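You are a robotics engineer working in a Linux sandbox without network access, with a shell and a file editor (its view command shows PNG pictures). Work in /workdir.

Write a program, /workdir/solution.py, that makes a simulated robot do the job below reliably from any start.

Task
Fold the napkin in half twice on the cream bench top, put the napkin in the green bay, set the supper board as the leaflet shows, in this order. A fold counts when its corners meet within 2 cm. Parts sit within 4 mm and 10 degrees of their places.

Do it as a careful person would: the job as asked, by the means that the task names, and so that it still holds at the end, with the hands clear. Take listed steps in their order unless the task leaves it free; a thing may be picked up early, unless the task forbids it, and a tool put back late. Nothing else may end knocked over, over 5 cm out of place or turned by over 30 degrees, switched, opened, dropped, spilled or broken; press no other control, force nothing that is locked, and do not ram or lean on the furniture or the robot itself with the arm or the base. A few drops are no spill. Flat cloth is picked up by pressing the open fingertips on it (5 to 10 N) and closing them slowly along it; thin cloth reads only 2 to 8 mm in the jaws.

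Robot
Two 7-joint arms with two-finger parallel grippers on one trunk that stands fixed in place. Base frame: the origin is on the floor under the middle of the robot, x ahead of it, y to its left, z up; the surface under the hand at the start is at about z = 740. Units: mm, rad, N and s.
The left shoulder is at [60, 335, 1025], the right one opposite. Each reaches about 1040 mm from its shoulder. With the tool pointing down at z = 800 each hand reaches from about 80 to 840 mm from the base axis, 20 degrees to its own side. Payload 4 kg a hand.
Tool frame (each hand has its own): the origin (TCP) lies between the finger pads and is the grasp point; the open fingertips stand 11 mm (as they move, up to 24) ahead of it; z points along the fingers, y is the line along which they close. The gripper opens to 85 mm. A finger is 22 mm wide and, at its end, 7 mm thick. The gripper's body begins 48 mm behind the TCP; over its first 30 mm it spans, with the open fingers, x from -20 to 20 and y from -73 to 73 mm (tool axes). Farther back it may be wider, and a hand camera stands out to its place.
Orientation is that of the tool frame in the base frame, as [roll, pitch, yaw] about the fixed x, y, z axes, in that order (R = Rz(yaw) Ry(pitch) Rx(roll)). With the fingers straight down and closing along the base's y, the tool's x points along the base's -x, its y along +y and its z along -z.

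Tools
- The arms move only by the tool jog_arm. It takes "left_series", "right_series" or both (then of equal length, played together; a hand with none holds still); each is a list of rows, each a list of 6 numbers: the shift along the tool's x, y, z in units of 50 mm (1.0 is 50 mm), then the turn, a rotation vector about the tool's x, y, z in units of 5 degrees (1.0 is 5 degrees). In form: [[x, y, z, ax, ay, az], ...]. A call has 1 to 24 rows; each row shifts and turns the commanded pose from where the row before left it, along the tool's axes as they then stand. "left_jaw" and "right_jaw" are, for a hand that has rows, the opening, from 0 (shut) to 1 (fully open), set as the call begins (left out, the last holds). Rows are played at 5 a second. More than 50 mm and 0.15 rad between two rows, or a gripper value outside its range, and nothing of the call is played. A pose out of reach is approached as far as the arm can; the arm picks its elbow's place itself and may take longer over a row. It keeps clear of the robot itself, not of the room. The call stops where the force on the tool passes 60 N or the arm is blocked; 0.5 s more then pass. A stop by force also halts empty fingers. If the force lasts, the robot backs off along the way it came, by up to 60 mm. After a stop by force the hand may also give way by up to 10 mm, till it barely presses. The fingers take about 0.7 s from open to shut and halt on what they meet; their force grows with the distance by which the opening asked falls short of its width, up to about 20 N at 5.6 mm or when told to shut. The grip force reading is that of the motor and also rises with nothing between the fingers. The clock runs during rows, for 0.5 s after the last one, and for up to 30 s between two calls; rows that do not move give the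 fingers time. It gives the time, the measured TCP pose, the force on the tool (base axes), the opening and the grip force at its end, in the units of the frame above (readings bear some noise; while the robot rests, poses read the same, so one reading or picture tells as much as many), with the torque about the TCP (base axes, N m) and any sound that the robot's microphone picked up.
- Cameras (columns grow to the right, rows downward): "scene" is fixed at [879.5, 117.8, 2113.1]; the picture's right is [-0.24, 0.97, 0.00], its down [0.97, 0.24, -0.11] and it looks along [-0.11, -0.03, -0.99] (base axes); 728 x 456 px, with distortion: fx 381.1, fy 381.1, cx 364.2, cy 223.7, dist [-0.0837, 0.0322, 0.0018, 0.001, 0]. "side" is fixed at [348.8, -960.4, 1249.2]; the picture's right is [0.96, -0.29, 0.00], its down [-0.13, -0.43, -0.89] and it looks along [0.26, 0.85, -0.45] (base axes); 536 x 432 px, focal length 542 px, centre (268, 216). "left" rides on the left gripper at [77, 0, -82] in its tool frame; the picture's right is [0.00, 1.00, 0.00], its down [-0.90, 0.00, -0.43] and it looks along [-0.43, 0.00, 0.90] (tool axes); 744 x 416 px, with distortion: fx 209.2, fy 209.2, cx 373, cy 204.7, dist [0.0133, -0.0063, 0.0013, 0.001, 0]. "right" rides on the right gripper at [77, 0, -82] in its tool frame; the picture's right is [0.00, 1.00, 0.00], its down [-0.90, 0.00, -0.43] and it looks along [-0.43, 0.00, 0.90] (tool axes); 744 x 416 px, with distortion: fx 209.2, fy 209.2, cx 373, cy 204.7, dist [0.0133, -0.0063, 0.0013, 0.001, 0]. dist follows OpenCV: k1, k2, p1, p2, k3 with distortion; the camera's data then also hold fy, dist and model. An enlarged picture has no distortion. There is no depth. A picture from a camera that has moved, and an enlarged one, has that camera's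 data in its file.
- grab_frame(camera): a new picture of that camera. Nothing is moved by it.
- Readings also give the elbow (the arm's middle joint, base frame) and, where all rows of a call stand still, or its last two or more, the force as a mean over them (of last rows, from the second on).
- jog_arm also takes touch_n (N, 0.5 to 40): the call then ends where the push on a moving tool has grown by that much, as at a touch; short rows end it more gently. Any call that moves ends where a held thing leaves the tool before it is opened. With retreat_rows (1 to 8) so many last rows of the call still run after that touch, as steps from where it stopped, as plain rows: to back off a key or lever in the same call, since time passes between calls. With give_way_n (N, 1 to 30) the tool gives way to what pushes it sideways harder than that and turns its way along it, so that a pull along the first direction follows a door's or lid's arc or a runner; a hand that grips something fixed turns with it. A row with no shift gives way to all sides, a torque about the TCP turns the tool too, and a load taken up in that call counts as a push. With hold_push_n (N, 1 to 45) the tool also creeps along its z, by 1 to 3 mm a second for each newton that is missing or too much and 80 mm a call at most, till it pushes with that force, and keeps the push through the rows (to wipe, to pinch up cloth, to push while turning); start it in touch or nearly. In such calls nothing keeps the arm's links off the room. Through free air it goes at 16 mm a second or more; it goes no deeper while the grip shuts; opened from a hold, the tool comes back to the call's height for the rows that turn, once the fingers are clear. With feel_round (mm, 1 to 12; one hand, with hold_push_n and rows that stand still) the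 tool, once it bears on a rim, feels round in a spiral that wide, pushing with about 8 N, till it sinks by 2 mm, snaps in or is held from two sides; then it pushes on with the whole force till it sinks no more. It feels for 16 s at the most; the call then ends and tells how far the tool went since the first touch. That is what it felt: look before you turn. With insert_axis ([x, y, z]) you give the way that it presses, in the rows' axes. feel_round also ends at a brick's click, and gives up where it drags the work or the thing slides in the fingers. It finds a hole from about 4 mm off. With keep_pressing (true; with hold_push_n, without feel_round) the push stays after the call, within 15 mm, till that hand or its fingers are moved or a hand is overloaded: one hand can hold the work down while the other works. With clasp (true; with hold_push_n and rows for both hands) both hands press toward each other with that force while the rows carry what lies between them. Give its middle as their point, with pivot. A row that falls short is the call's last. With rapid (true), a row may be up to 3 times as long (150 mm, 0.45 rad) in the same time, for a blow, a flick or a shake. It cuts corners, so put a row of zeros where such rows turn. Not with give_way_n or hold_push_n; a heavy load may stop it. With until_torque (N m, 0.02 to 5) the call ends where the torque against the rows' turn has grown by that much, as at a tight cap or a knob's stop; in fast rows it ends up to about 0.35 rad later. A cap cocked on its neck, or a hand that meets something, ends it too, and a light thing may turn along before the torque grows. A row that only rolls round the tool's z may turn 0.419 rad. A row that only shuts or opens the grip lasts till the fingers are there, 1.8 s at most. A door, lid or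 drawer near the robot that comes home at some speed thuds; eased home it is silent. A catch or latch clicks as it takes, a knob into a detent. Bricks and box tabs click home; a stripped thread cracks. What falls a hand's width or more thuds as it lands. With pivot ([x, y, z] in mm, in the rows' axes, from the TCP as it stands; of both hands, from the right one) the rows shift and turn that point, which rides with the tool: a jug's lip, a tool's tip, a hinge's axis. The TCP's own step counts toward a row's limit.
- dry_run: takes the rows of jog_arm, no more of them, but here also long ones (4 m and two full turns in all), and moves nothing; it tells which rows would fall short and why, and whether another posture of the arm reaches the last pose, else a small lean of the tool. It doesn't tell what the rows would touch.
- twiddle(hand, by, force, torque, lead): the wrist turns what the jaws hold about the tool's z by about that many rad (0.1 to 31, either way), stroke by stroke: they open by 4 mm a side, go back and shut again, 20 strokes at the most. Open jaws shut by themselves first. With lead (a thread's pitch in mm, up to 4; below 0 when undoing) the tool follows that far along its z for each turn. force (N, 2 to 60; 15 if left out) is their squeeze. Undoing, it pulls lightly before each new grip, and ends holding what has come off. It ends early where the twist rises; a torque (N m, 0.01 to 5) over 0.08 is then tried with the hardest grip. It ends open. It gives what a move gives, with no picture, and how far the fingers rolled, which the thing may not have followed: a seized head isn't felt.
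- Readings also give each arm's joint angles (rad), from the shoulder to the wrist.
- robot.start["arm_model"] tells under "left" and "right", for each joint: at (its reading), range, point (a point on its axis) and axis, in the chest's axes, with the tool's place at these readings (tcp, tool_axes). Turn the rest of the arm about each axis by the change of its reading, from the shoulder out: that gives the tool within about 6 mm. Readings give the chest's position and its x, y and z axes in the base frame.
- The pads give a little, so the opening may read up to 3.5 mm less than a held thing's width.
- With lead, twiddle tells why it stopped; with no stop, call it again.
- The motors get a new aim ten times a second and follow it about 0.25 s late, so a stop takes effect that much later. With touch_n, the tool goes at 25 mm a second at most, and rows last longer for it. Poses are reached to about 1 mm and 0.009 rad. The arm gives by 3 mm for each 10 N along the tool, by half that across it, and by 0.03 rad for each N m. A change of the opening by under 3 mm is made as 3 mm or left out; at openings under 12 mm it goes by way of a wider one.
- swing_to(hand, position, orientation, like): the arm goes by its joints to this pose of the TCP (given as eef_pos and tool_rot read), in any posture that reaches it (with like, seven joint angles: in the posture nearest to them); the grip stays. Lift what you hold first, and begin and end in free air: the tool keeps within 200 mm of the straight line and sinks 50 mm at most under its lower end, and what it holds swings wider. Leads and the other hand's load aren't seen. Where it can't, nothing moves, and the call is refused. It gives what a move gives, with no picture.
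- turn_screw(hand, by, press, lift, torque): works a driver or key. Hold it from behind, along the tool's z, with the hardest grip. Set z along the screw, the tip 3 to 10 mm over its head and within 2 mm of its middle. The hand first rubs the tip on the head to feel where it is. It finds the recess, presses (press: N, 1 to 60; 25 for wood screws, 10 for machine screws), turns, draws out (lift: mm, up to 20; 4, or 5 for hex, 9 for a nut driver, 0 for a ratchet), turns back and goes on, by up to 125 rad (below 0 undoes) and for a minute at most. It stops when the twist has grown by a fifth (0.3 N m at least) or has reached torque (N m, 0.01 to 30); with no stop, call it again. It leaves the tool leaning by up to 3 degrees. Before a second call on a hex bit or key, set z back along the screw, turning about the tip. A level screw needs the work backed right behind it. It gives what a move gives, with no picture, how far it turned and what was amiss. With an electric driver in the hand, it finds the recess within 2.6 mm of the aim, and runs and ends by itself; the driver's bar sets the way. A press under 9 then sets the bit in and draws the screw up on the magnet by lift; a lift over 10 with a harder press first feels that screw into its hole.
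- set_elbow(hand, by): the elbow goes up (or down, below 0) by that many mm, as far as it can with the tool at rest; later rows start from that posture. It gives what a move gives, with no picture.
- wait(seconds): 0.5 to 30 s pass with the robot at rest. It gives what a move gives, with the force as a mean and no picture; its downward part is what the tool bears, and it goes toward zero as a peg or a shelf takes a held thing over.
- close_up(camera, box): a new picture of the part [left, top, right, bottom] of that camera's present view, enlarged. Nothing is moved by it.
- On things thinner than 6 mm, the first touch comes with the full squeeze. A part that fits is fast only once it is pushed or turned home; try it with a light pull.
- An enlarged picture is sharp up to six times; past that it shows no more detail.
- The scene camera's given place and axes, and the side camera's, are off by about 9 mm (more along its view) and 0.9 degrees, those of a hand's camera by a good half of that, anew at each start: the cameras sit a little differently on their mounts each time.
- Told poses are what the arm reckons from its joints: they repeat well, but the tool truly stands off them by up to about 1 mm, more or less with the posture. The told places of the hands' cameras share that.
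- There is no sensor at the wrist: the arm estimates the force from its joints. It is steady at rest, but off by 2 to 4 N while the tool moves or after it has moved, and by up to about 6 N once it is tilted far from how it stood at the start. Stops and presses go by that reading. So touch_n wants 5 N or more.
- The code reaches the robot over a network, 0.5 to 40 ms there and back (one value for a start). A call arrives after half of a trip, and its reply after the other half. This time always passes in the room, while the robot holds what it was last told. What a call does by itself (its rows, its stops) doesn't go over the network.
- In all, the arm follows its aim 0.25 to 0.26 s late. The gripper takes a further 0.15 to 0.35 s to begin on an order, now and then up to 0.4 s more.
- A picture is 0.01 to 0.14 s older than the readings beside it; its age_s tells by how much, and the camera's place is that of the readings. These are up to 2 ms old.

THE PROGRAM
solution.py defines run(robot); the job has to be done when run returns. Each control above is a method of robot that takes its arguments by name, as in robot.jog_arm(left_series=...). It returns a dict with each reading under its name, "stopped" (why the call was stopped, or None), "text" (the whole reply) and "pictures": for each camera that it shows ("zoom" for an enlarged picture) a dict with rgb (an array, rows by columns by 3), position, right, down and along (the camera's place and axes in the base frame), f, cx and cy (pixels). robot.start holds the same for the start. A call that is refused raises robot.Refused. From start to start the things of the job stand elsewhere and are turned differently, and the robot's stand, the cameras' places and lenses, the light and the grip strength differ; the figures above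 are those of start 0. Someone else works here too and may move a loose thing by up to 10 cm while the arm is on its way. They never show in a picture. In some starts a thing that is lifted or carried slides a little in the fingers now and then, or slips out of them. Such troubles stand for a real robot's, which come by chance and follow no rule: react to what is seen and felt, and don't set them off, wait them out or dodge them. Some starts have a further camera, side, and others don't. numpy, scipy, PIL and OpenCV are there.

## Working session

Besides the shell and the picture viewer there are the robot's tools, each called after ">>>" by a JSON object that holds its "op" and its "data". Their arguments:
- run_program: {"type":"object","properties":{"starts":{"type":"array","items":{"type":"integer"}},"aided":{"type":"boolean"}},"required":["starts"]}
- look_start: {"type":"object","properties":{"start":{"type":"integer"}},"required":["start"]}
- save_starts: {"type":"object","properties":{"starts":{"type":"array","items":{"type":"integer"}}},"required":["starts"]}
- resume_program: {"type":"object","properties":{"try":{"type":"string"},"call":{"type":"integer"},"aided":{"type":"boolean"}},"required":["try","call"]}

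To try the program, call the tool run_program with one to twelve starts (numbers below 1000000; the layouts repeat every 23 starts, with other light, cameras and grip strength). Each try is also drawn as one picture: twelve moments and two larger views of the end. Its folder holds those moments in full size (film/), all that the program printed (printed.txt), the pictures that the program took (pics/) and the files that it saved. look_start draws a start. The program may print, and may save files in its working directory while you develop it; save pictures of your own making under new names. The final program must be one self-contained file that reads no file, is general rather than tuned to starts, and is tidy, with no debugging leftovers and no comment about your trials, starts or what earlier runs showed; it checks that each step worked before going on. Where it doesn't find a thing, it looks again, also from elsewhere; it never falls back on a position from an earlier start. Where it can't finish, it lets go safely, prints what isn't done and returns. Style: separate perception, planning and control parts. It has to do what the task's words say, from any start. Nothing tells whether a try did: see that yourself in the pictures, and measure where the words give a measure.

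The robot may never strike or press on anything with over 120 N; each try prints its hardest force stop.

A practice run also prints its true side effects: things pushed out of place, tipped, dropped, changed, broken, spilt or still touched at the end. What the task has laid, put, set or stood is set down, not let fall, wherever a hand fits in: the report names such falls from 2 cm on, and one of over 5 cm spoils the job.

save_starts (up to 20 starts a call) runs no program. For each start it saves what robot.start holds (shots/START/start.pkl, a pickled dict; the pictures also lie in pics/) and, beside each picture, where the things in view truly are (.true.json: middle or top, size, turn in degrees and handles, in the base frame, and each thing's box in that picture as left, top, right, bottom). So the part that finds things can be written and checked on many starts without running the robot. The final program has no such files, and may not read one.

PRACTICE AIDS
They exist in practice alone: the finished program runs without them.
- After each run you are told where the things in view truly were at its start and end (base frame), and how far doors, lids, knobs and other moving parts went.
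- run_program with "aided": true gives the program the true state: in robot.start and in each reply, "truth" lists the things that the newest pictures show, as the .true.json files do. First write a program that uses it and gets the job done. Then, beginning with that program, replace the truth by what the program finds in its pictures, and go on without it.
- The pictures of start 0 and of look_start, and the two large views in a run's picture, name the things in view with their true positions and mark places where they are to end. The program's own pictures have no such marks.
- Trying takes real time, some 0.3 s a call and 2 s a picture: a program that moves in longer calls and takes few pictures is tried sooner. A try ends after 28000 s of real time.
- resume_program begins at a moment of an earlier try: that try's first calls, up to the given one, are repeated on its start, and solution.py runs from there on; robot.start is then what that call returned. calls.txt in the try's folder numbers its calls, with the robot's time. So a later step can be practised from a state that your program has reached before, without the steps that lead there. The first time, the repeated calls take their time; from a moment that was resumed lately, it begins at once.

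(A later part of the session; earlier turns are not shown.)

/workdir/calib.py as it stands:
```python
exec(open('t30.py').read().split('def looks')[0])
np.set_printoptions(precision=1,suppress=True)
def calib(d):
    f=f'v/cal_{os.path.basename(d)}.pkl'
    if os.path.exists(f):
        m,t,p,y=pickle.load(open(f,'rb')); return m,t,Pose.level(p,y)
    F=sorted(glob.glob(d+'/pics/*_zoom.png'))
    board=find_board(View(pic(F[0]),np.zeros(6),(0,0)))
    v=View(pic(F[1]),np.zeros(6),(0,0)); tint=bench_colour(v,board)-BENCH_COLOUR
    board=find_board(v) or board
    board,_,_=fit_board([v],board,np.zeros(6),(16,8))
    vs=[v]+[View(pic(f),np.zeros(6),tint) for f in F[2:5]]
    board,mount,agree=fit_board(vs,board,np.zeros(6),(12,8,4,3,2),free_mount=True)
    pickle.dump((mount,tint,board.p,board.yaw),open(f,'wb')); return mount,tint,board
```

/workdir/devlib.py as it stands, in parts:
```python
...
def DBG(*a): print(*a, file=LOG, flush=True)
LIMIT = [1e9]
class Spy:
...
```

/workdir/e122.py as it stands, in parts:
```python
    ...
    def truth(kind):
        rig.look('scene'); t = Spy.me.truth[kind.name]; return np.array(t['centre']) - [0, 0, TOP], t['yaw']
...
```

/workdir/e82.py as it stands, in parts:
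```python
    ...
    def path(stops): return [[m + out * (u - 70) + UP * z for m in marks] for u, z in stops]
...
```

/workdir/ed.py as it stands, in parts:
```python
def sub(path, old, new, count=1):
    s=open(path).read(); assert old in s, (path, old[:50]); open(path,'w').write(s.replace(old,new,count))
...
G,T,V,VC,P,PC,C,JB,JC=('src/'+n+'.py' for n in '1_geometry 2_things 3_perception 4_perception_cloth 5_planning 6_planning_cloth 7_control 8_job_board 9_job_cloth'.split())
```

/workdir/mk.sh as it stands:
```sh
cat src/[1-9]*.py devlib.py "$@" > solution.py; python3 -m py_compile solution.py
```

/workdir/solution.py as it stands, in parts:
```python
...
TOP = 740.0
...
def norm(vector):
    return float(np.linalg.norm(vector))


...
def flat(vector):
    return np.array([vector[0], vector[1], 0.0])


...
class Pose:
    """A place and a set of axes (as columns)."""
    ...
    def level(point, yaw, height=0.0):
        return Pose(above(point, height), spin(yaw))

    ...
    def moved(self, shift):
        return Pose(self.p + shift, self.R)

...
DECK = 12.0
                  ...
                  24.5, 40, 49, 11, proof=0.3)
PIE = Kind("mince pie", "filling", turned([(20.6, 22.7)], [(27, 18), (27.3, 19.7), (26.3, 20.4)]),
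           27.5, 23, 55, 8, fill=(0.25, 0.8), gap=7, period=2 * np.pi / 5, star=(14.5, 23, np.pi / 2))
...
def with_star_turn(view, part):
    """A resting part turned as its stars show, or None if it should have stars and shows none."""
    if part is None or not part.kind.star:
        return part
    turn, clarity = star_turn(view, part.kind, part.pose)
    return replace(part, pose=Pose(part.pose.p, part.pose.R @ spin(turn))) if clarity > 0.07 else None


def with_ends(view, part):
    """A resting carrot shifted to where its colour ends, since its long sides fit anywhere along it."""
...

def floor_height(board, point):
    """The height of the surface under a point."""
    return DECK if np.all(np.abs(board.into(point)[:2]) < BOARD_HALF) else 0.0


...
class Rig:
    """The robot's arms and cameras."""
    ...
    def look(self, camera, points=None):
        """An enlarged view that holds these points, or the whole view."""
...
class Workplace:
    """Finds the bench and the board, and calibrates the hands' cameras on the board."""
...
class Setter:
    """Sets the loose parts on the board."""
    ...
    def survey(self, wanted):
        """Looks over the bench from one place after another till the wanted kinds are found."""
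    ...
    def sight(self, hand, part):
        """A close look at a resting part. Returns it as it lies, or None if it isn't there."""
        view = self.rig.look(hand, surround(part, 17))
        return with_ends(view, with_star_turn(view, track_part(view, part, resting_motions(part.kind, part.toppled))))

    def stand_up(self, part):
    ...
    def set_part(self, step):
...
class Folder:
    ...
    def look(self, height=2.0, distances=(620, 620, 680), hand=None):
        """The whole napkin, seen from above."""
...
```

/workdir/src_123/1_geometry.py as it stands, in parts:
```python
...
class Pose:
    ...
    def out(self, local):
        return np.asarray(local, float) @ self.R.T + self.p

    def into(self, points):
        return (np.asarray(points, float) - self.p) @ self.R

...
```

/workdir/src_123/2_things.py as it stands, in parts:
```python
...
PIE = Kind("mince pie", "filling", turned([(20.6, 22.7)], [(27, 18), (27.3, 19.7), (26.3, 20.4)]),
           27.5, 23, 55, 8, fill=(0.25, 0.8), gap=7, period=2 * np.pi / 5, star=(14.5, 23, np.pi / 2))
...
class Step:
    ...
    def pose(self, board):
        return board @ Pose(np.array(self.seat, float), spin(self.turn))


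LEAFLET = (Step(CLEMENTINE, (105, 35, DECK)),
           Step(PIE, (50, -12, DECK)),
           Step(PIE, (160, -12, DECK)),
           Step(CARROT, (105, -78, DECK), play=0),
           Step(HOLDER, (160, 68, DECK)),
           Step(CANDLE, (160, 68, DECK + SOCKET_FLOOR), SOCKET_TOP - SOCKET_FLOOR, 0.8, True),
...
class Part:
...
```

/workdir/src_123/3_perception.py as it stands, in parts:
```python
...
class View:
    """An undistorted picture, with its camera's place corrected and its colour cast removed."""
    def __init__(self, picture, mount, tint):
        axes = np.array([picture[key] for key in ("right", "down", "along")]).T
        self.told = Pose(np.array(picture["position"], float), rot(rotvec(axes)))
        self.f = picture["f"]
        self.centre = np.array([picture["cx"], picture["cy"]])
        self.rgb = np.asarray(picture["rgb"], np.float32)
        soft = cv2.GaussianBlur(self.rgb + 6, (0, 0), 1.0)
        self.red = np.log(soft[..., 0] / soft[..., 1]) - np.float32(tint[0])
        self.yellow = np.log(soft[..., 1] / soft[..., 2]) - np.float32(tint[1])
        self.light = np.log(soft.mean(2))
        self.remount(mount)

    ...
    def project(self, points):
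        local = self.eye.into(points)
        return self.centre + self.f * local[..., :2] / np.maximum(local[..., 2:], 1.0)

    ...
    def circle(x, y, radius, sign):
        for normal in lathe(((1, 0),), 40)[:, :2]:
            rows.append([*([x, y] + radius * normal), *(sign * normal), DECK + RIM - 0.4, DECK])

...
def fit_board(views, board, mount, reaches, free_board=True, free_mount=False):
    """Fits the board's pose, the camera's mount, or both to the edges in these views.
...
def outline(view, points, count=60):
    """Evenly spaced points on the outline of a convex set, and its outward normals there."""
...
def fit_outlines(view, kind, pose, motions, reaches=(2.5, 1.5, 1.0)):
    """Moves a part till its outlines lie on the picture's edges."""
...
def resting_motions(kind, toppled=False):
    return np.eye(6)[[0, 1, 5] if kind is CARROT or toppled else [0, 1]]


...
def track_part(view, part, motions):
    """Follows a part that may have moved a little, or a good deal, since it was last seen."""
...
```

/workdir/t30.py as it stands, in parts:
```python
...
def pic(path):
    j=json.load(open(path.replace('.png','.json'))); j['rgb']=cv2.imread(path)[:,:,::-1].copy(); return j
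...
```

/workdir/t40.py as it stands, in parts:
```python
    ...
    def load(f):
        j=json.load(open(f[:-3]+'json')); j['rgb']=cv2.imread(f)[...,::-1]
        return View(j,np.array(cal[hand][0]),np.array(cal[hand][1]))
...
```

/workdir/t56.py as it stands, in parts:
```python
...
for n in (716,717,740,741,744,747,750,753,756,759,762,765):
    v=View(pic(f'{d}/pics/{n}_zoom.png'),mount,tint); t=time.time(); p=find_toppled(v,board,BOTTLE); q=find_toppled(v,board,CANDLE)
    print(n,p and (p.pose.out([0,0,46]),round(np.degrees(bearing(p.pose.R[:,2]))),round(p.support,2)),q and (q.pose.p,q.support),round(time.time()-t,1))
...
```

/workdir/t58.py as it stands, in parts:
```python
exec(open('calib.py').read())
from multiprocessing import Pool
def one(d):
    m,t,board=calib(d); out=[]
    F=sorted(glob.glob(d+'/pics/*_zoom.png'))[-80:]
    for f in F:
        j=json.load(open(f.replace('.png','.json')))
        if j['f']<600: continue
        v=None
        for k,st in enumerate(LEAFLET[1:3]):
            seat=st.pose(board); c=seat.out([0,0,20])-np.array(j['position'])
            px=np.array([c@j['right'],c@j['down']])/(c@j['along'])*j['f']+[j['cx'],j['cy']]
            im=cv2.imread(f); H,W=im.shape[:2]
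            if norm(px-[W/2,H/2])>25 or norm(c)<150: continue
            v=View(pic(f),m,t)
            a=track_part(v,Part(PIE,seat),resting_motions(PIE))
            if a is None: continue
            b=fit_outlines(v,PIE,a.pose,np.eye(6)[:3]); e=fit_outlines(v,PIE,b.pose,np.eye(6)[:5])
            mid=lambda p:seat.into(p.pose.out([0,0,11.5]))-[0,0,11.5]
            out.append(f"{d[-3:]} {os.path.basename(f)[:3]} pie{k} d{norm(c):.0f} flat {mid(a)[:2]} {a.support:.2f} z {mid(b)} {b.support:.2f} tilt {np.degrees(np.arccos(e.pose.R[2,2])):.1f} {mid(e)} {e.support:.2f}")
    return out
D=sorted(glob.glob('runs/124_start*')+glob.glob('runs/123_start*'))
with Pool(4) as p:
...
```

```bash
cd /workdir; sed -n 1,150p src/3_perception.py | grep -v '^$' | sed -n 1,110p; cat > t59.py <<'E'
exec(open('calib.py').read())
for d in sorted(glob.glob('runs/124_start*')):
    m,t,board=calib(d)
    F=sorted(glob.glob(d+'/pics/*_zoom.png'))
    vs=[View(pic(f),m,t) for f in F[1:5]]
    b,m2,agree=fit_board(vs,board,m,(2,),free_mount=True)
    j=[json.load(open(f.replace('.png','.json'))) for f in F[1:8]]
    print(d[-3:],m,board.p,round(np.degrees(board.yaw),1),agree,[os.path.basename(f)[:3] for f in F[:8]],[round(x['position'][2]) for x in j])
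E
timeout 500 python3 t59.py
```

```text
# ======================================================================================
# Perception
# ======================================================================================
LEVER = 200.0   # turns are fitted as arcs at this radius, so that all unknowns are in mm
BURNT = 252.0   # a brighter pixel may have lost its colour
class View:
    """An undistorted picture, with its camera's place corrected and its colour cast removed."""
    def __init__(self, picture, mount, tint):
        axes = np.array([picture[key] for key in ("right", "down", "along")]).T
        self.told = Pose(np.array(picture["position"], float), rot(rotvec(axes)))
        self.f = picture["f"]
        self.centre = np.array([picture["cx"], picture["cy"]])
        self.rgb = np.asarray(picture["rgb"], np.float32)
        soft = cv2.GaussianBlur(self.rgb + 6, (0, 0), 1.0)
        self.red = np.log(soft[..., 0] / soft[..., 1]) - np.float32(tint[0])
        self.yellow = np.log(soft[..., 1] / soft[..., 2]) - np.float32(tint[1])
        self.light = np.log(soft.mean(2))
        self.remount(mount)
    def remount(self, mount):
        self.eye = self.told @ Pose(mount[:3], rot(mount[3:6] / LEVER))
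    def project(self, points):
        local = self.eye.into(points)
        return self.centre + self.f * local[..., :2] / np.maximum(local[..., 2:], 1.0)
    def rays(self, pixels):
        pixels = np.asarray(pixels, float)
        ones = np.ones(pixels.shape[:-1] + (1,))
        return np.concatenate([(pixels - self.centre) / self.f, ones], -1) @ self.eye.R.T
    def ground(self, pixels, z):
        """Where the rays of these pixels pass the height z."""
        rays = self.rays(pixels)
        reach = (z - self.eye.p[2]) / np.minimum(rays[..., 2], -0.05)
        return self.eye.p + rays * reach[..., None]
    def pixel_size(self, point):
        return self.eye.into(point)[2] / self.f
    def sample(self, image, points):
        """The image at a two-dimensional array of points; nan outside the picture."""
        pixels = np.clip(self.project(points), -9, 9999).astype(np.float32)
        return cv2.remap(np.asarray(image, np.float32), pixels[..., 0], pixels[..., 1],
                         cv2.INTER_LINEAR, borderValue=np.nan)
    def mask(self, colour):
        red, yellow = self.red, self.yellow
        if colour == "orange":
            mask = (red > 0.36) & (yellow > 0.4) & (yellow < 2.3 * red) & (red + yellow > 0.9)
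        elif colour == "gold":
            mask = (yellow > 0.45) & (yellow > 2.4 * red) & (red > 0)
        elif colour == "green":
            mask = red < -0.15
        elif colour == "red":
            mask = (red > 0.55) & (yellow < 0.25) | (red > 0.33) & (yellow < 0.02)
        elif colour == "filling":
            size = int(17 * self.f / (self.eye.p[2] - TOP - 20)) | 1
            crust, shine = (cv2.morphologyEx(image, cv2.MORPH_CLOSE, np.ones((size, size), np.uint8),
                                             borderType=cv2.BORDER_CONSTANT, borderValue=0)
                            for image in (yellow, self.light))
            darker = shine - self.light
            mask = (crust > 0.33) & (red > -0.07) & (darker > np.where(yellow < 0.6 * crust, 0.2, 0.55))
        else:
            mask = (red > 0.2) & (red < 0.55) & (yellow < 0.95 * red) & (yellow > -0.12)
        return mask.astype(np.uint8)
def grid(frame, half_x, half_y, step):
    """Points on a frame's xy plane; the first index runs along x, the second along y."""
    xs, ys = (np.arange(-half + step / 2, half, step) for half in (half_x, half_y))
    x, y = np.meshgrid(xs, ys, indexing="ij")
    return frame.out(np.dstack([x, y, np.zeros_like(x)]))
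def disc(diameter):
    size = 2 * int(diameter / 2) + 1
    return cv2.getStructuringElement(cv2.MORPH_ELLIPSE, (size, size))
# ---------------------------------------------------------------- bench and board
def find_board(view):
    """The rough pose of the board from its square green bay, or None."""
    best, best_area = None, 0.8 * (2 * BAY_HALF) ** 2
    for contour in cv2.findContours(view.mask("green"), cv2.RETR_EXTERNAL, cv2.CHAIN_APPROX_NONE)[0]:
        outline = view.ground(contour[:, 0], TOP + DECK + 5)[:, :2].astype(np.float32)
        middle, sides, degrees = cv2.minAreaRect(outline)
        area = cv2.contourArea(outline)
        if area > best_area and max(abs(side - 2 * BAY_HALF) for side in sides) < 22:
            best, best_area = (middle, np.radians(degrees)), area
    if best is None:
        return None
    def wood(yaw):
        points = grid(Pose.level(above(best[0]) + 205 * toward(yaw), yaw, DECK), 90, 90, 10)
        red, yellow = view.sample(view.red, points), view.sample(view.yellow, points)
        return np.mean((red > 0.15) & (red < 0.5) & (yellow > 0.19))
    yaw = max(best[1] + np.arange(4) * np.pi / 2, key=wood)
    if wood(yaw) < 0.45:
        return None
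    return Pose.level(above(best[0]) - BAY_MIDDLE[0] * toward(yaw), yaw)
def bench_colour(view, board):
    """The usual colour round the board, which is that of the bench top."""
    points = grid(board, 380, 260, 8)
    local = np.abs(board.into(points))
    outside = (local[..., 0] > BOARD_HALF[0] + 20) | (local[..., 1] > BOARD_HALF[1] + 20)
    red, yellow, light, peak = (view.sample(image, points)[outside]
                                for image in (view.red, view.yellow, view.light, view.rgb.max(2)))
    usable = (light > np.nanmedian(light) - 0.25) & (peak <= max(BURNT, np.nanpercentile(peak, 30)))
    colours = np.c_[red[usable], yellow[usable]]
    colour = np.median(colours, 0)
    for reach in (0.08, 0.04, 0.03):
        near = np.abs(colours - colour).max(1) < reach
        colour = colours[near].mean(0) if near.any() else colour
    return colour
def find_bench(view, board):
    """The frame of the bench that bears the board: x points away from the robot across the top, y along it."""
    red, yellow = (cv2.GaussianBlur(image, (0, 0), 1.2) - usual
                   for image, usual in zip((view.red, view.yellow), bench_colour(view, board)))
    cream = (np.abs(yellow) < 0.06) & (red < 0.06) & ((red > -0.045) | (view.rgb[..., 0] > BURNT))
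    ballot = np.where(cream, 0.5, np.where(view.rgb[..., 1] > BURNT, -0.3, -0.5))
    def best_at(yaw, step):
        frame = Pose.level(board.p, yaw)
        points = grid(frame, 700, 1150, step)
166 [ 2.2 -4.2 -9.9 -0.4  0.1 -0.2] [ 452.9 -652.   740. ] -135.4 1585 ['007', '011', '014', '018', '022', '027', '030', '036'] [1157, 1012, 1000, 1000, 1124, 1005, 2084]
167 [ 0.5  2.9 -4.8 -0.3  0.5  0.6] [730.9 -40.5 740. ] -90.3 1618 ['007', '011', '014', '018', '021', '027', '030', '033'] [1156, 1012, 1001, 1000, 1154, 1040, 2081]
168 [ 0.8 -0.7  5.7 -0.7 -1.1  4.2] [ 730.5 -238.6  740. ] -90.1 1809 ['007', '011', '014', '018', '022', '027', '030', '034'] [1156, 1012, 1000, 1000, 1156, 1037, 2048]
169 [-5.2 -5.4 -8.1 -0.6  1.7 -0.2] [730.  -39.5 740. ] -90.1 1848 ['007', '011', '014', '018', '022', '027', '030', '033'] [1155, 1012, 1000, 1001, 1158, 1040, 2086]
170 [  4.9   0.9 -15.1   0.   -2.1   0.9] [731.1 -39.4 740. ] -90.1 1658 ['007', '011', '014', '018', '022', '027', '030', '033'] [1156, 1011, 1000, 1000, 1158, 1039, 2064]
171 [-2.  -1.2 -9.8 -0.6  0.4  0.1] [ 757.  -151.9  740. ] 93.6 1631 ['007', '011', '014', '018', '022', '028', '031', '034'] [1156, 1011, 1001, 1001, 1160, 1039, 2112]
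172 [-3.6  2.4 -8.2 -0.1 -0.2  0.8] [ 730.6 -140.7  740. ] -90.2 1586 ['007', '011', '014', '018', '022', '027', '030', '033'] [1156, 1011, 999, 1001, 1158, 1040, 2107]
173 [-7.7  0.4 -1.8  0.9  2.2 -1.2] [ 730.1 -139.9  740. ] -90.1 1807 ['007', '011', '014', '018', '022', '027', '030', '033'] [1157, 1011, 1000, 1001, 1158, 1040, 2078]
174 [-1.5  3.5 -1.4  2.   0.1  0.8] [ 730.5 -190.2  740. ] -90.2 1665 ['007', '011', '014', '018', '022', '027', '030', '034'] [1156, 1012, 1000, 1000, 1154, 1040, 2036]
175 [ 2.7  0.7 -3.4 -0.1 -0.5 -0.7] [ 729.8 -140.5  740. ] -90.0 1673 ['006', '010', '013', '017', '020', '026', '029', '032'] [1158, 1011, 1000, 1001, 1156, 1041, 2058]
176 [  3.7   0.1 -12.9  -1.8  -0.2  -1.6] [748.6 -19.9 740. ] 85.0 1635 ['007', '011', '014', '018', '022', '027', '030', '033'] [1159, 1012, 1000, 1000, 1157, 1040, 2021]
```

```bash
cd /workdir; cat > t60.py <<'E'
exec(open('calib.py').read())
ims=[]
for s,n,k in ((167,428,1),(167,469,2),(167,646,1),(167,647,2),(175,559,2),(175,739,1),(175,740,2),(174,577,1)):
    d=f'runs/124_start{s}'; m,t,board=calib(d); f=f'{d}/pics/{n}_zoom.png'; v=View(pic(f),m,t); seat=LEAFLET[k].pose(board)
    a=track_part(v,Part(PIE,seat),resting_motions(PIE)); b=fit_outlines(v,PIE,a.pose,np.eye(6)[:3]); e=fit_outlines(v,PIE,b.pose,np.eye(6)[:5])
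    mid=lambda p:seat.into(p.pose.out([0,0,11.5]))-[0,0,11.5]
    print(s,n,f"flat {mid(a)[:2]} {a.support:.2f} z {mid(b)} {b.support:.2f} tilt {np.degrees(np.arccos(e.pose.R[2,2])):.1f} {mid(e)} {e.support:.2f}", pic(f)['age_s'])
    im=cv2.imread(f)
    for piece in PIE.pieces:
        for q in v.project(outline(v,a.pose.out(piece))[0]): cv2.circle(im,tuple(int(round(x)) for x in q),1,(255,255,0),-1)
    H,W=im.shape[:2]; im=im[max(0,H//2-170):H//2+170,W//2-180:W//2+180]; im=cv2.resize(im,(400,378)); cv2.putText(im,f'{s} {n}',(3,14),0,.5,(0,0,255),2); ims.append(im)
cv2.imwrite('v/m.png',np.vstack([np.hstack(ims[:4]),np.hstack(ims[4:])]))
E
python3 t60.py
```

```text
167 428 flat [-0.3 -0.2] 0.85 z [ 0.4 -0.1 -1.9] 1.00 tilt 2.6 [ 1.2 -0.2 -3.1] 1.00 0.086
167 469 flat [-0.9  0.6] 0.64 z [-0.5  0.1 -2. ] 0.75 tilt 6.1 [-1.6  1.7  1.4] 1.00 0.105
167 646 flat [0.1 0.6] 0.97 z [-0.4  0.6 -2.6] 1.00 tilt 2.8 [-0.9  0.7 -3.5] 1.00 0.09
167 647 flat [-0.6  0.9] 0.86 z [-0.3  0.7 -1.7] 0.93 tilt 6.1 [-1.3  1.6  1.1] 1.00 0.107
175 559 flat [-0.8 -0. ] 1.00 z [-0.7 -0.3 -0.9] 1.00 tilt 2.2 [-0.6 -1.1 -2. ] 1.00 0.031
175 739 flat [0.1 0.4] 0.76 z [-0.9  0.4 -3.8] 0.99 tilt 5.8 [-1.5 -0.5 -5.3] 1.00 0.047
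175 740 flat [-0.6 -0. ] 1.00 z [-0.3 -0.1 -1.6] 1.00 tilt 2.4 [-0.5 -0.4 -1.3] 1.00 0.04
174 577 flat [1.1 0.1] 1.00 z [1.1 0.1 0. ] 1.00 tilt 1.0 [ 0.9  0.  -0.3] 1.00 0.017
```

View /workdir/v/m.png

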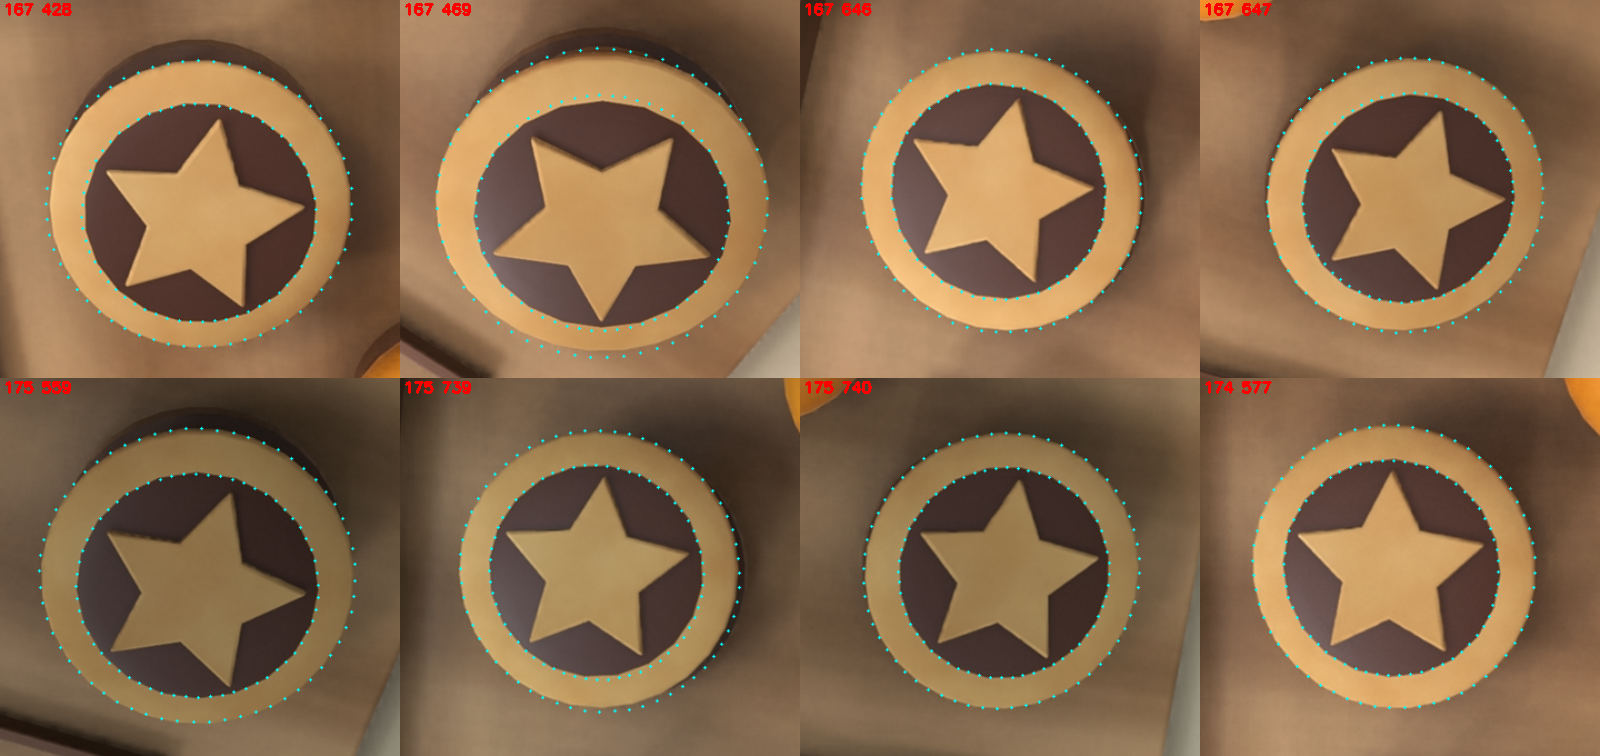

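```bash
cd /workdir; cat ed.py; cat e119.py; echo ------; cat tl.sh; sed -n '/^def run/,$p' src/9_job_cloth.py
```

```text
def sub(path, old, new, count=1):
    s=open(path).read(); assert old in s, (path, old[:50]); open(path,'w').write(s.replace(old,new,count))
def cut(path, a, b, new):
    s=open(path).read(); i=s.index(a); j=s.index(b,i) if b else len(s); open(path,'w').write(s[:i]+new+s[j:])
G,T,V,VC,P,PC,C,JB,JC=('src/'+n+'.py' for n in '1_geometry 2_things 3_perception 4_perception_cloth 5_planning 6_planning_cloth 7_control 8_job_board 9_job_cloth'.split())
EXTRA = [0.0]
def target(self, hold):
    seat = self.seat_pose(hold.step)
    tool = Pose(seat.p, spin(seat.yaw + hold.plan.seat_turn)) @ hold.pose.inverse()
    across = tool.R[:, 1]
    lim = 2.8 + EXTRA[0] * (hold.step in LEAFLET)
    return tool.moved(-np.clip(12 * across[2] * lim / 2.8, -lim, lim) * flat(across))
Setter.target = target

def run(robot):
    rig = Rig(Spy(robot)); LIMIT[0] = 480
    try:
        place = Workplace(rig); setter = Setter(place); setter.survey([step.kind for step in LEAFLET])
        step = LEAFLET[3]
        extras = [2.0, 3.2, 1.0, 2.0, 0.0]
        for k, extra in enumerate(extras):
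            EXTRA[0] = extra
            hold = setter.pick(step) or setter.pick(step)
            if not hold: break
            hand = hold.plan.hand
            tool = setter.target(hold)
            aim = step.pose(place.board).into((tool @ hold.pose).p)
            part = setter.put(hold, step)
            rig.look(hand)
            b, c = Spy.me.truth['green bay'], Spy.me.truth['carrot']
            B = Pose.level(b['top'], np.radians(b['yaw']))
            DBG('RES', extra, 'aim', aim[:2], 'true', B.into(c['centre'])[:2] - [205, -78], 'yaw', round(np.degrees(wrap(np.radians(c['yaw'] - b['yaw']))), 1),
                'seen', part and step.pose(place.board).into(part.pose.p)[:2], 'roll', round(np.degrees(np.arcsin(tool.R[2, 1]))), 'seat' if hold.step is step else 'bench')
            if k < len(extras) - 1:
                old = Setter.next_stop
                Setter.next_stop = lambda s, st, p: Step(st.kind, tuple(s.place.board.into(s.free_spot.p)), play=0, turn=s.free_spot.yaw - s.place.board.yaw)
                hold = setter.pick(step) or setter.pick(step)
                if not hold: break
                setter.put(hold, step)
                Setter.next_stop = old
    except Failure as e:
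        print(e); DBG(e)
------
for d in runs/$1_*; do echo "== ${d##*start}"; awk '/^TOPPLE/{p=1} p' $d/log.txt | grep -E "^TOPPLE|^RESULT|^FAILED|toppled|righting|  seen|gripped|  down|STOP|dry|no place" | sed 's/array//g; s/  */ /g; s/\[ /[/g; s/milk //; s/[()]//g' | sed -E 's/([0-9])\.[0-9]*([] ,])/\1\2/g' | cut -c1-100 | tr '\n' ';' | sed 's/TOPPLE/\n T/g'; echo; done
def run(robot):
    rig, folder, setter = Rig(robot), None, None
    try:
        place = Workplace(rig)
        DBG('CAL[%r] = %r' % ((round(float(rig.lenses['left'].f), 1), round(float(rig.lenses['scene'].f), 1)), {c: (rig.mounts[c].round(4).tolist(), rig.tints[c].round(3).tolist()) for c in rig.mounts}))
        setter = Setter(place)
        setter.survey([step.kind for step in LEAFLET])
        folder = Folder(place, setter.world())
        folder.fold_and_deliver()
        DBG("DONE", Spy.me.n, Spy.me.time)
        setter.set_board()
    except (Failure, robot.Refused) as failure:
        left = [*NAPKIN_STEPS[folder.done if folder else 0:],
                *(f"the {step.kind.name}" for step in LEAFLET if not setter or step not in setter.seated)]
        print(f"Stopped, as {failure}. Not done: {', '.join(left)}.")
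        DBG("the job failed:", failure)
    with suppress(robot.Refused):
        rig.stand_down()
```

```bash
cd /workdir; python3 - <<'E'
from ed import *
sub(V,'''def floor_height(''','''def with_tilt(view, part):
    """A resting pie as it lies if one side has stayed up on its seat's rim, which its light grip doesn't feel."""
    if part is None or part.kind is not PIE or part.pose.p[2] < TOP + DECK / 2:
        return part
    free = fit_outlines(view, PIE, part.pose, np.eye(6)[:5])
    return free if free.pose.p[2] > TOP + DECK + 0.4 and norm(free.pose.R[:2, 2]) > 0.06 else part


def floor_height(''')
sub(JB,'''        return with_ends(view, with_star_turn(view, track_part(view, part, resting_motions(part.kind, part.toppled))))
''','''        seen = track_part(view, part, resting_motions(part.kind, part.toppled))
        return with_ends(view, with_star_turn(view, with_tilt(view, seen)))
''')
E
cat > e125.py <<'E'
OFF = [np.zeros(3)]
plain_target = Setter.target
def target(self, hold):
    tool = plain_target(self, hold)
    return tool.moved(flat(tool.R @ OFF[0])) if hold.step in LEAFLET else tool
Setter.target = target
plain_put = Setter.put
def put(self, hold, step):
    part = plain_put(self, hold, step); OFF[0] = np.zeros(3); rig = self.rig
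    rig.look(hold.plan.hand)
    b = Spy.me.truth['green bay']; B = Pose.level(b['top'], np.radians(b['yaw']))
    c = min((B.into(t['centre']) - [step.seat[0] + 100, step.seat[1], 23.2] for t in Spy.me.last if t['name'] == 'mince pie'), key=norm, default=None)
    DBG('RES', 'seat' if hold.step is step else 'bench', 'true', c, 'seen', part and step.pose(self.place.board).into(part.pose.p), part and round(np.degrees(np.arccos(min(1, part.pose.R[2, 2]))), 1), 'w', hold.shape.pieces[1].max(0)[:2])
    return part
Setter.put = put
def run(robot):
    rig = Rig(Spy(robot)); LIMIT[0] = 480
    try:
        place = Workplace(rig); setter = Setter(place); setter.survey([step.kind for step in LEAFLET])
        k = int(rig.lenses['left'].f * 10) % 4
        for step, off in zip(LEAFLET[1:3], ([2.2 + 0.4 * k, 0, 0], [-2.2 - 0.4 * k, 0, 0])):
            OFF[0] = np.array(off); DBG('RES off', off)
            setter.set_part(step)
    except Failure as e:
        print(e); DBG('RES', e)
E
sh mk.sh e125.py
```

```text
(no output)
```

>>> {"op": "run_program", "data": {"starts": [167,175,701,702,703,704], "aided": true}}

```text
start 167: the program ran to its end; ended at 132 s after 118 calls; force stops 0; side effects: none; picture: runs/125_start167/film.png
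truly, at the start (base frame, mm): napkin middle [654.0, 384.0, 755.0], its own corners [[666.0, 423.0, 741.0], [736.0, 400.0, 748.0], [720.0, 277.0, 742.0], [533.0, 435.0, 741.0]], 34% lying open; cream bench top top [840.0, 130.0, 740.0], turned -90.0 degrees; green bay top [730.0, 60.0, 752.0], turned -90.0 degrees; milk bottle middle [773.0, -344.0, 786.0], turned 29.0 degrees; candle holder middle [575.0, 221.0, 757.0], turned -179.0 degrees; clementine middle [559.0, -67.0, 760.0], turned -16.0 degrees; mince pie middle [558.0, -204.0, 751.0], turned 167.0 degrees; mince pie middle [630.0, -401.0, 751.0], turned -57.0 degrees; candle middle [594.0, -136.0, 766.0], turned -63.0 degrees; candle ring middle [549.0, 19.0, 744.0], turned 142.0 degrees; carrot middle [648.0, -315.0, 749.0], turned -11.0 degrees; candle rest middle [555.0, -290.0, 748.0], turned -90.0 degrees; supper board middle [730.0, -40.0, 753.0], turned -90.0 degrees
truly, at the end (base frame, mm): napkin middle [654.0, 384.0, 755.0], its own corners [[666.0, 423.0, 741.0], [736.0, 400.0, 748.0], [720.0, 277.0, 742.0], [533.0, 435.0, 741.0]], 34% lying open; cream bench top top [840.0, 130.0, 740.0], turned -90.0 degrees; green bay top [730.0, 60.0, 752.0], turned -90.0 degrees; milk bottle middle [773.0, -344.0, 786.0], turned 29.0 degrees; candle holder middle [575.0, 221.0, 757.0], turned -179.0 degrees; clementine middle [559.0, -67.0, 760.0], turned -16.0 degrees; mince pie middle [717.0, -201.0, 763.0], turned -162.0 degrees; mince pie middle [718.0, -89.0, 763.0], turned -18.0 degrees; candle middle [594.0, -136.0, 766.0], turned -63.0 degrees; candle ring middle [549.0, 19.0, 744.0], turned 142.0 degrees; carrot middle [648.0, -315.0, 749.0], turned -11.0 degrees; supper board middle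 [730.0, -40.0, 753.0], turned -90.0 degrees; candle rest middle [555.0, -290.0, 748.0], turned -90.0 degrees; leaflet middle [998.0, -91.0, 873.0], turned -98.0 degrees

start 175: the program ran to its end; ended at 132 s after 120 calls; force stops 0; side effects: none; picture: runs/125_start175/film.png
truly, at the start (base frame, mm): napkin middle [694.0, 251.0, 756.0], its own corners [[720.0, 286.0, 741.0], [774.0, 223.0, 747.0], [716.0, 141.0, 741.0], [591.0, 336.0, 741.0]], 36% lying open; cream bench top top [840.0, 30.0, 740.0], turned -90.0 degrees; green bay top [730.0, -40.0, 752.0], turned -90.0 degrees; milk bottle middle [871.0, -485.0, 786.0], turned -128.0 degrees; candle holder middle [554.0, -31.0, 757.0], turned -26.0 degrees; clementine middle [560.0, -184.0, 760.0], turned -33.0 degrees; mince pie middle [750.0, -488.0, 751.0], turned 84.0 degrees; mince pie middle [547.0, -307.0, 751.0], turned 68.0 degrees; candle middle [859.0, -392.0, 766.0], turned 101.0 degrees; candle ring middle [519.0, 95.0, 744.0], turned -33.0 degrees; carrot middle [756.0, -383.0, 749.0], turned -1.0 degrees; candle rest middle [555.0, -390.0, 748.0], turned -90.0 degrees; supper board middle [730.0, -140.0, 753.0], turned -90.0 degrees
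truly, at the end (base frame, mm): napkin middle [694.0, 251.0, 756.0], its own corners [[720.0, 286.0, 741.0], [774.0, 223.0, 747.0], [716.0, 141.0, 741.0], [591.0, 336.0, 741.0]], 36% lying open; cream bench top top [840.0, 30.0, 740.0], turned -90.0 degrees; green bay top [730.0, -40.0, 752.0], turned -90.0 degrees; milk bottle middle [871.0, -485.0, 786.0], turned -128.0 degrees; candle holder middle [554.0, -31.0, 757.0], turned -26.0 degrees; clementine middle [560.0, -184.0, 760.0], turned -33.0 degrees; mince pie middle [717.0, -300.0, 763.0], turned 126.0 degrees; mince pie middle [719.0, -189.0, 763.0], turned 126.0 degrees; candle middle [859.0, -392.0, 766.0], turned 101.0 degrees; candle ring middle [519.0, 95.0, 744.0], turned -33.0 degrees; carrot middle [756.0, -383.0, 749.0], turned -1.0 degrees; supper board middle [730.0, -140.0, 753.0], turned -90.0 degrees; candle rest middle [555.0, -390.0, 748.0], turned -90.0 degrees; leaflet middle [961.0, -51.0, 873.0], turned -92.0 degrees

start 701: the program ran to its end; ended at 126 s after 112 calls; force stops 0; side effects: none; picture: runs/125_start701/film.png
truly, at the start (base frame, mm): napkin middle [694.0, 276.0, 755.0], its own corners [[724.0, 315.0, 741.0], [779.0, 255.0, 745.0], [718.0, 152.0, 743.0], [599.0, 364.0, 741.0]], 33% lying open; cream bench top top [840.0, 30.0, 740.0], turned -90.0 degrees; green bay top [730.0, -40.0, 752.0], turned -90.0 degrees; milk bottle middle [604.0, -476.0, 786.0], turned 127.0 degrees; candle holder middle [582.0, -57.0, 757.0], turned 175.0 degrees; clementine middle [544.0, -134.0, 760.0], turned -94.0 degrees; mince pie middle [569.0, -215.0, 751.0], turned 65.0 degrees; mince pie middle [552.0, -315.0, 751.0], turned 88.0 degrees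; candle middle [772.0, -388.0, 766.0], turned 94.0 degrees; candle ring middle [560.0, 22.0, 744.0], turned 45.0 degrees; carrot middle [710.0, -460.0, 749.0], turned 9.0 degrees; candle rest middle [555.0, -390.0, 748.0], turned -90.0 degrees
truly, at the end (base frame, mm): napkin middle [694.0, 276.0, 755.0], its own corners [[724.0, 315.0, 741.0], [779.0, 255.0, 745.0], [718.0, 152.0, 743.0], [599.0, 364.0, 741.0]], 33% lying open; cream bench top top [840.0, 30.0, 740.0], turned -90.0 degrees; green bay top [730.0, -40.0, 752.0], turned -90.0 degrees; milk bottle middle [604.0, -476.0, 786.0], turned 127.0 degrees; candle holder middle [582.0, -57.0, 757.0], turned 175.0 degrees; clementine middle [544.0, -134.0, 760.0], turned -94.0 degrees; mince pie middle [717.0, -300.0, 763.0], turned 53.0 degrees; mince pie middle [718.0, -189.0, 763.0], turned 126.0 degrees; candle middle [772.0, -388.0, 766.0], turned 94.0 degrees; candle ring middle [560.0, 22.0, 744.0], turned 45.0 degrees; carrot middle [710.0, -460.0, 749.0], turned 9.0 degrees; supper board middle [730.0, -140.0, 753.0], turned -90.0 degrees; candle rest middle [555.0, -390.0, 748.0], turned -90.0 degrees; leaflet middle [994.0, -155.0, 873.0], turned -86.0 degrees

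start 702: the program ran to its end; ended at 141 s after 121 calls; force stops 0; side effects: none; picture: runs/125_start702/film.png
truly, at the start (base frame, mm): napkin middle [661.0, 313.0, 756.0], its own corners [[699.0, 333.0, 741.0], [721.0, 259.0, 745.0], [661.0, 201.0, 741.0], [578.0, 415.0, 741.0]], 32% lying open; cream bench top top [840.0, 30.0, 740.0], turned -90.0 degrees; green bay top [730.0, -40.0, 752.0], turned -90.0 degrees; milk bottle middle [887.0, -368.0, 786.0], turned 152.0 degrees; candle holder middle [542.0, -38.0, 757.0], turned 69.0 degrees; clementine middle [566.0, -192.0, 760.0], turned -112.0 degrees; mince pie middle [614.0, -462.0, 751.0], turned 16.0 degrees; mince pie middle [557.0, -276.0, 751.0], turned -27.0 degrees; candle middle [800.0, -379.0, 766.0], turned -31.0 degrees; candle ring middle [537.0, 49.0, 744.0], turned 36.0 degrees; carrot middle [656.0, -388.0, 749.0], turned 1.0 degrees; candle rest middle [555.0, -390.0, 748.0], turned -90.0 degrees; supper board middle [730.0, -140.0, 753.0], turned -90.0 degrees
truly, at the end (base frame, mm): napkin middle [661.0, 313.0, 756.0], its own corners [[699.0, 333.0, 741.0], [721.0, 259.0, 745.0], [661.0, 201.0, 741.0], [578.0, 415.0, 741.0]], 32% lying open; cream bench top top [840.0, 30.0, 740.0], turned -90.0 degrees; green bay top [730.0, -40.0, 752.0], turned -90.0 degrees; milk bottle middle [887.0, -368.0, 786.0], turned 152.0 degrees; candle holder middle [542.0, -38.0, 757.0], turned 69.0 degrees; clementine middle [566.0, -192.0, 760.0], turned -112.0 degrees; mince pie middle [717.0, -300.0, 763.0], turned 56.0 degrees; mince pie middle [719.0, -189.0, 763.0], turned 54.0 degrees; candle middle [800.0, -379.0, 766.0], turned -31.0 degrees; candle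 ring middle [537.0, 49.0, 744.0], turned 36.0 degrees; carrot middle [656.0, -388.0, 749.0], turned 1.0 degrees; supper board middle [730.0, -140.0, 753.0], turned -90.0 degrees; candle rest middle [555.0, -390.0, 748.0], turned -90.0 degrees; leaflet middle [1069.0, -81.0, 873.0], turned -92.0 degrees

start 703: the program ran to its end; ended at 135 s after 113 calls; force stops 0; side effects: none; picture: runs/125_start703/film.png
truly, at the start (base frame, mm): napkin middle [662.0, 179.0, 755.0], its own corners [[688.0, 211.0, 741.0], [744.0, 184.0, 755.0], [686.0, 71.0, 741.0], [555.0, 270.0, 741.0]], 36% lying open; cream bench top top [840.0, -20.0, 740.0], turned -90.0 degrees; green bay top [730.0, -90.0, 752.0], turned -90.0 degrees; milk bottle middle [762.0, -494.0, 786.0], turned 173.0 degrees; candle holder middle [526.0, -106.0, 757.0], turned 55.0 degrees; clementine middle [568.0, -190.0, 760.0], turned 46.0 degrees; mince pie middle [555.0, -358.0, 751.0], turned 1.0 degrees; mince pie middle [650.0, -544.0, 751.0], turned 27.0 degrees; candle middle [574.0, -266.0, 766.0], turned 143.0 degrees; candle ring middle [516.0, 31.0, 744.0], turned 169.0 degrees; carrot middle [649.0, -446.0, 749.0], turned -3.0 degrees; candle rest middle [555.0, -440.0, 748.0], turned -90.0 degrees; supper board middle [730.0, -190.0, 753.0], turned -90.0 degrees
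truly, at the end (base frame, mm): napkin middle [662.0, 179.0, 755.0], its own corners [[688.0, 211.0, 741.0], [744.0, 184.0, 755.0], [686.0, 71.0, 741.0], [555.0, 270.0, 741.0]], 36% lying open; cream bench top top [840.0, -20.0, 740.0], turned -90.0 degrees; green bay top [730.0, -90.0, 752.0], turned -90.0 degrees; milk bottle middle [762.0, -494.0, 786.0], turned 173.0 degrees; candle holder middle [526.0, -106.0, 757.0], turned 55.0 degrees; clementine middle [568.0, -190.0, 760.0], turned 46.0 degrees; mince pie middle [717.0, -349.0, 763.0], turned -20.0 degrees; mince pie middle [719.0, -239.0, 763.0], turned 126.0 degrees; candle middle [574.0, -266.0, 766.0], turned 143.0 degrees; candle ring middle [516.0, 31.0, 744.0], turned 169.0 degrees; carrot middle [649.0, -446.0, 749.0], turned -3.0 degrees; supper board middle [730.0, -190.0, 753.0], turned -90.0 degrees; candle rest middle [555.0, -440.0, 748.0], turned -90.0 degrees; leaflet middle [1010.0, -218.0, 873.0], turned -82.0 degrees

start 704: the program ran to its end; ended at 135 s after 120 calls; force stops 0; side effects: none; picture: runs/125_start704/film.png
truly, at the start (base frame, mm): napkin middle [694.0, 251.0, 756.0], its own corners [[720.0, 286.0, 741.0], [774.0, 223.0, 747.0], [716.0, 141.0, 741.0], [591.0, 336.0, 741.0]], 36% lying open; cream bench top top [840.0, 30.0, 740.0], turned -90.0 degrees; green bay top [730.0, -40.0, 752.0], turned -90.0 degrees; milk bottle middle [871.0, -485.0, 786.0], turned -128.0 degrees; candle holder middle [554.0, -31.0, 757.0], turned -26.0 degrees; clementine middle [560.0, -184.0, 760.0], turned -33.0 degrees; mince pie middle [750.0, -488.0, 751.0], turned 84.0 degrees; mince pie middle [547.0, -307.0, 751.0], turned 68.0 degrees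; candle middle [859.0, -392.0, 766.0], turned 101.0 degrees; candle ring middle [519.0, 95.0, 744.0], turned -33.0 degrees; carrot middle [756.0, -383.0, 749.0], turned -1.0 degrees; candle rest middle [555.0, -390.0, 748.0], turned -90.0 degrees
truly, at the end (base frame, mm): napkin middle [694.0, 251.0, 756.0], its own corners [[720.0, 286.0, 741.0], [774.0, 223.0, 747.0], [716.0, 141.0, 741.0], [591.0, 336.0, 741.0]], 36% lying open; cream bench top top [840.0, 30.0, 740.0], turned -90.0 degrees; green bay top [730.0, -40.0, 752.0], turned -90.0 degrees; milk bottle middle [871.0, -485.0, 786.0], turned -128.0 degrees; candle holder middle [554.0, -31.0, 757.0], turned -26.0 degrees; clementine middle [560.0, -184.0, 760.0], turned -33.0 degrees; mince pie middle [717.0, -301.0, 763.0], turned 126.0 degrees; mince pie middle [718.0, -189.0, 763.0], turned 126.0 degrees; candle middle [859.0, -392.0, 766.0], turned 101.0 degrees; candle ring middle [519.0, 95.0, 744.0], turned -33.0 degrees; carrot middle [756.0, -383.0, 749.0], turned -1.0 degrees; supper board middle [730.0, -140.0, 753.0], turned -90.0 degrees; candle rest middle [555.0, -390.0, 748.0], turned -90.0 degrees; leaflet middle [961.0, -51.0, 873.0], turned -92.0 degrees
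```

```bash
cd /workdir; for d in runs/125_*; do echo "== ${d##*start}"; grep -E "^RES|gap|seated|hold " $d/log.txt | sed 's/array//g; s/  */ /g' | cut -c1-130; done
```

```text
== 167
RES off [2.2, 0, 0]
 hold 48.1 1.6 (([ 0.2, -1.4, 0. ]), 0.92)
 gap (0, 0) 2.7 [-0.3 0.3 -1.1] [-0.1, -1.0, 5.3]
RES seat true [-1. -0. -0.2] seen [-1.1 0.5 0. ] 0.0 w [27.3 24.6]
 seated [-1.1 0.5 0. ] 0 0.79
RES off [-2.2, 0, 0]
 hold 47.3 3.3 (([-0. , -0.4, 0. ]), 0.93)
 gap (0, 0) 3.2 [ 0.8 0.2 -1.1] [1.8, 0.2, 5.0]
RES seat true [ 1. -1. -0.2] seen [ 0.9 -0.4 0. ] 0.0 w [27.3 24.2]
 seated [ 0.9 -0.4 0. ] 0 1.0
== 175
RES off [2.2, 0, 0]
 hold 47.7 3.2 (([0.1, 0.4, 0. ]), 0.92)
 gap (0, 0) 3.5 [ 0.3 -0. -0.8] [0.6, -0.4, 2.0]
RES seat true [-1. 1. -0.2] seen [-1.1 1. 0. ] 0.0 w [27.3 24.4]
 seated [-1.1 1. 0. ] 0 1.0
RES off [-2.2, 0, 0]
 hold 49.1 2.0 (([0.3, 0.8, 0. ]), 0.95)
 gap (0, 0) 2.2 [ 0.8 0.5 -1.1] [0.4, 0.8, 2.9]
RES seat true [ 0. -1. -0.2] seen [ 0.2 -0.9 0. ] 0.0 w [27.3 25.1]
 seated [ 0.2 -0.9 0. ] 0 1.0
== 701
RES off [2.2, 0, 0]
 hold 48.4 1.8 (([-0.4, -0.5, 0. ]), 0.92)
 gap (0, 0) 2.8 [ 0.4 -0.1 -0.9] [-1.6, -1.6, 2.7]
RES seat true [-1. -0. -0.2] seen [-1.2 0.3 0. ] 0.0 w [27.3 24.8]
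 seated [-1.2 0.3 0. ] 0 1.0
RES off [-2.2, 0, 0]
 hold 49.6 1.5 (([ 0.2, -0.7, -0. ]), 0.88)
 gap (0, 0) 3.7 [ 0.1 0.5 -1.1] [-1.3, -0.6, 0.5]
RES seat true [ 0. -1. -0.2] seen [-0.3 -1. 0. ] 0.0 w [27.3 25.4]
 seated [-0.3 -1. 0. ] -1 0.99
== 702
RES off [2.2, 0, 0]
 hold 49.2 2.2 (([ 0.7, -1.5, -0. ]), 0.8)
 gap (0, 0) 3.5 [-0.5 0.4 -1.3] [1.0, 3.0, 3.8]
RES seat true [-1. 1. -0.2] seen [-1.3 0.4 0. ] 0.0 w [27.3 25.2]
 seated [-1.3 0.4 0. ] 0 1.0
RES off [-2.2, 0, 0]
 hold 48.8 2.7 (([ 0. , -0.3, -0. ]), 0.93)
 gap (0, 0) 4.1 [ 0.1 0.2 -1.8] [0.7, 0.6, 2.8]
RES seat true [ 0. -1. -0.2] seen [-0.2 -0.8 0. ] 0.0 w [27.3 25. ]
 seated [-0.2 -0.8 0. ] 2 1.0
== 703
RES off [2.2, 0, 0]
 hold 48.9 1.8 (([-0.1, -0.7, -0. ]), 0.83)
 gap (0, 0) 5.0 [-0. -0.5 -2.9] [0.1, -0.1, 3.1]
RES seat true [-1. 1. -0.2] seen [-1.2 0.6 0. ] 0.0 w [27.3 25. ]
 seated [-1.2 0.6 0. ] 0 1.0
RES off [-2.2, 0, 0]
 hold 48.9 2.4 (([ 0.3, -0.3, -0. ]), 0.86)
 gap (0, 0) 4.3 [ 0.6 0.1 -2.4] [0.2, 0.1, 0.5]
RES seat true [-1. -1. -0.2] seen [-0.9 -0.7 0. ] 0.0 w [27.3 25. ]
 seated [-0.9 -0.7 0. ] -2 1.0
== 704
RES off [2.2, 0, 0]
 hold 48.8 2.4 (([-0.1, -1.2, -0. ]), 0.82)
 gap (0, 0) 3.4 [ 0.2 0.5 -1.1] [0.8, -0.8, 1.8]
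RES seat true [-1. -0. -0.2] seen [-1.2 0.3 0. ] 0.0 w [27.3 25. ]
 seated [-1.2 0.3 0. ] 0 1.0
RES off [-2.2, 0, 0]
 hold 49.3 1.9 (([ 0.2, -0.4, 0. ]), 0.84)
 gap (0, 0) 5.0 [ 0.7 0.3 -3.3] [1.6, 0.6, 2.9]
RES seat true [ 1. -1. -0.2] seen [ 0.5 -0.8 0. ] 0.0 w [27.3 25.2]
 seated [ 0.5 -0.8 0. ] 0 1.0
```

```bash
cd /workdir; python3 - <<'E'
s=open('e125.py').read()
s=s.replace("k = int(rig.lenses['left'].f * 10) % 4","k = int(abs(place.board.p[0] * 1000)) % 3")
s=s.replace("([2.2 + 0.4 * k, 0, 0], [-2.2 - 0.4 * k, 0, 0])","([3.4 + 0.6 * k, 0, 0], [-4.6 + 0.6 * k, 0, 0])")
open('e125.py','w').write(s)
E
sh mk.sh e125.py
```

```text
(no output)
```

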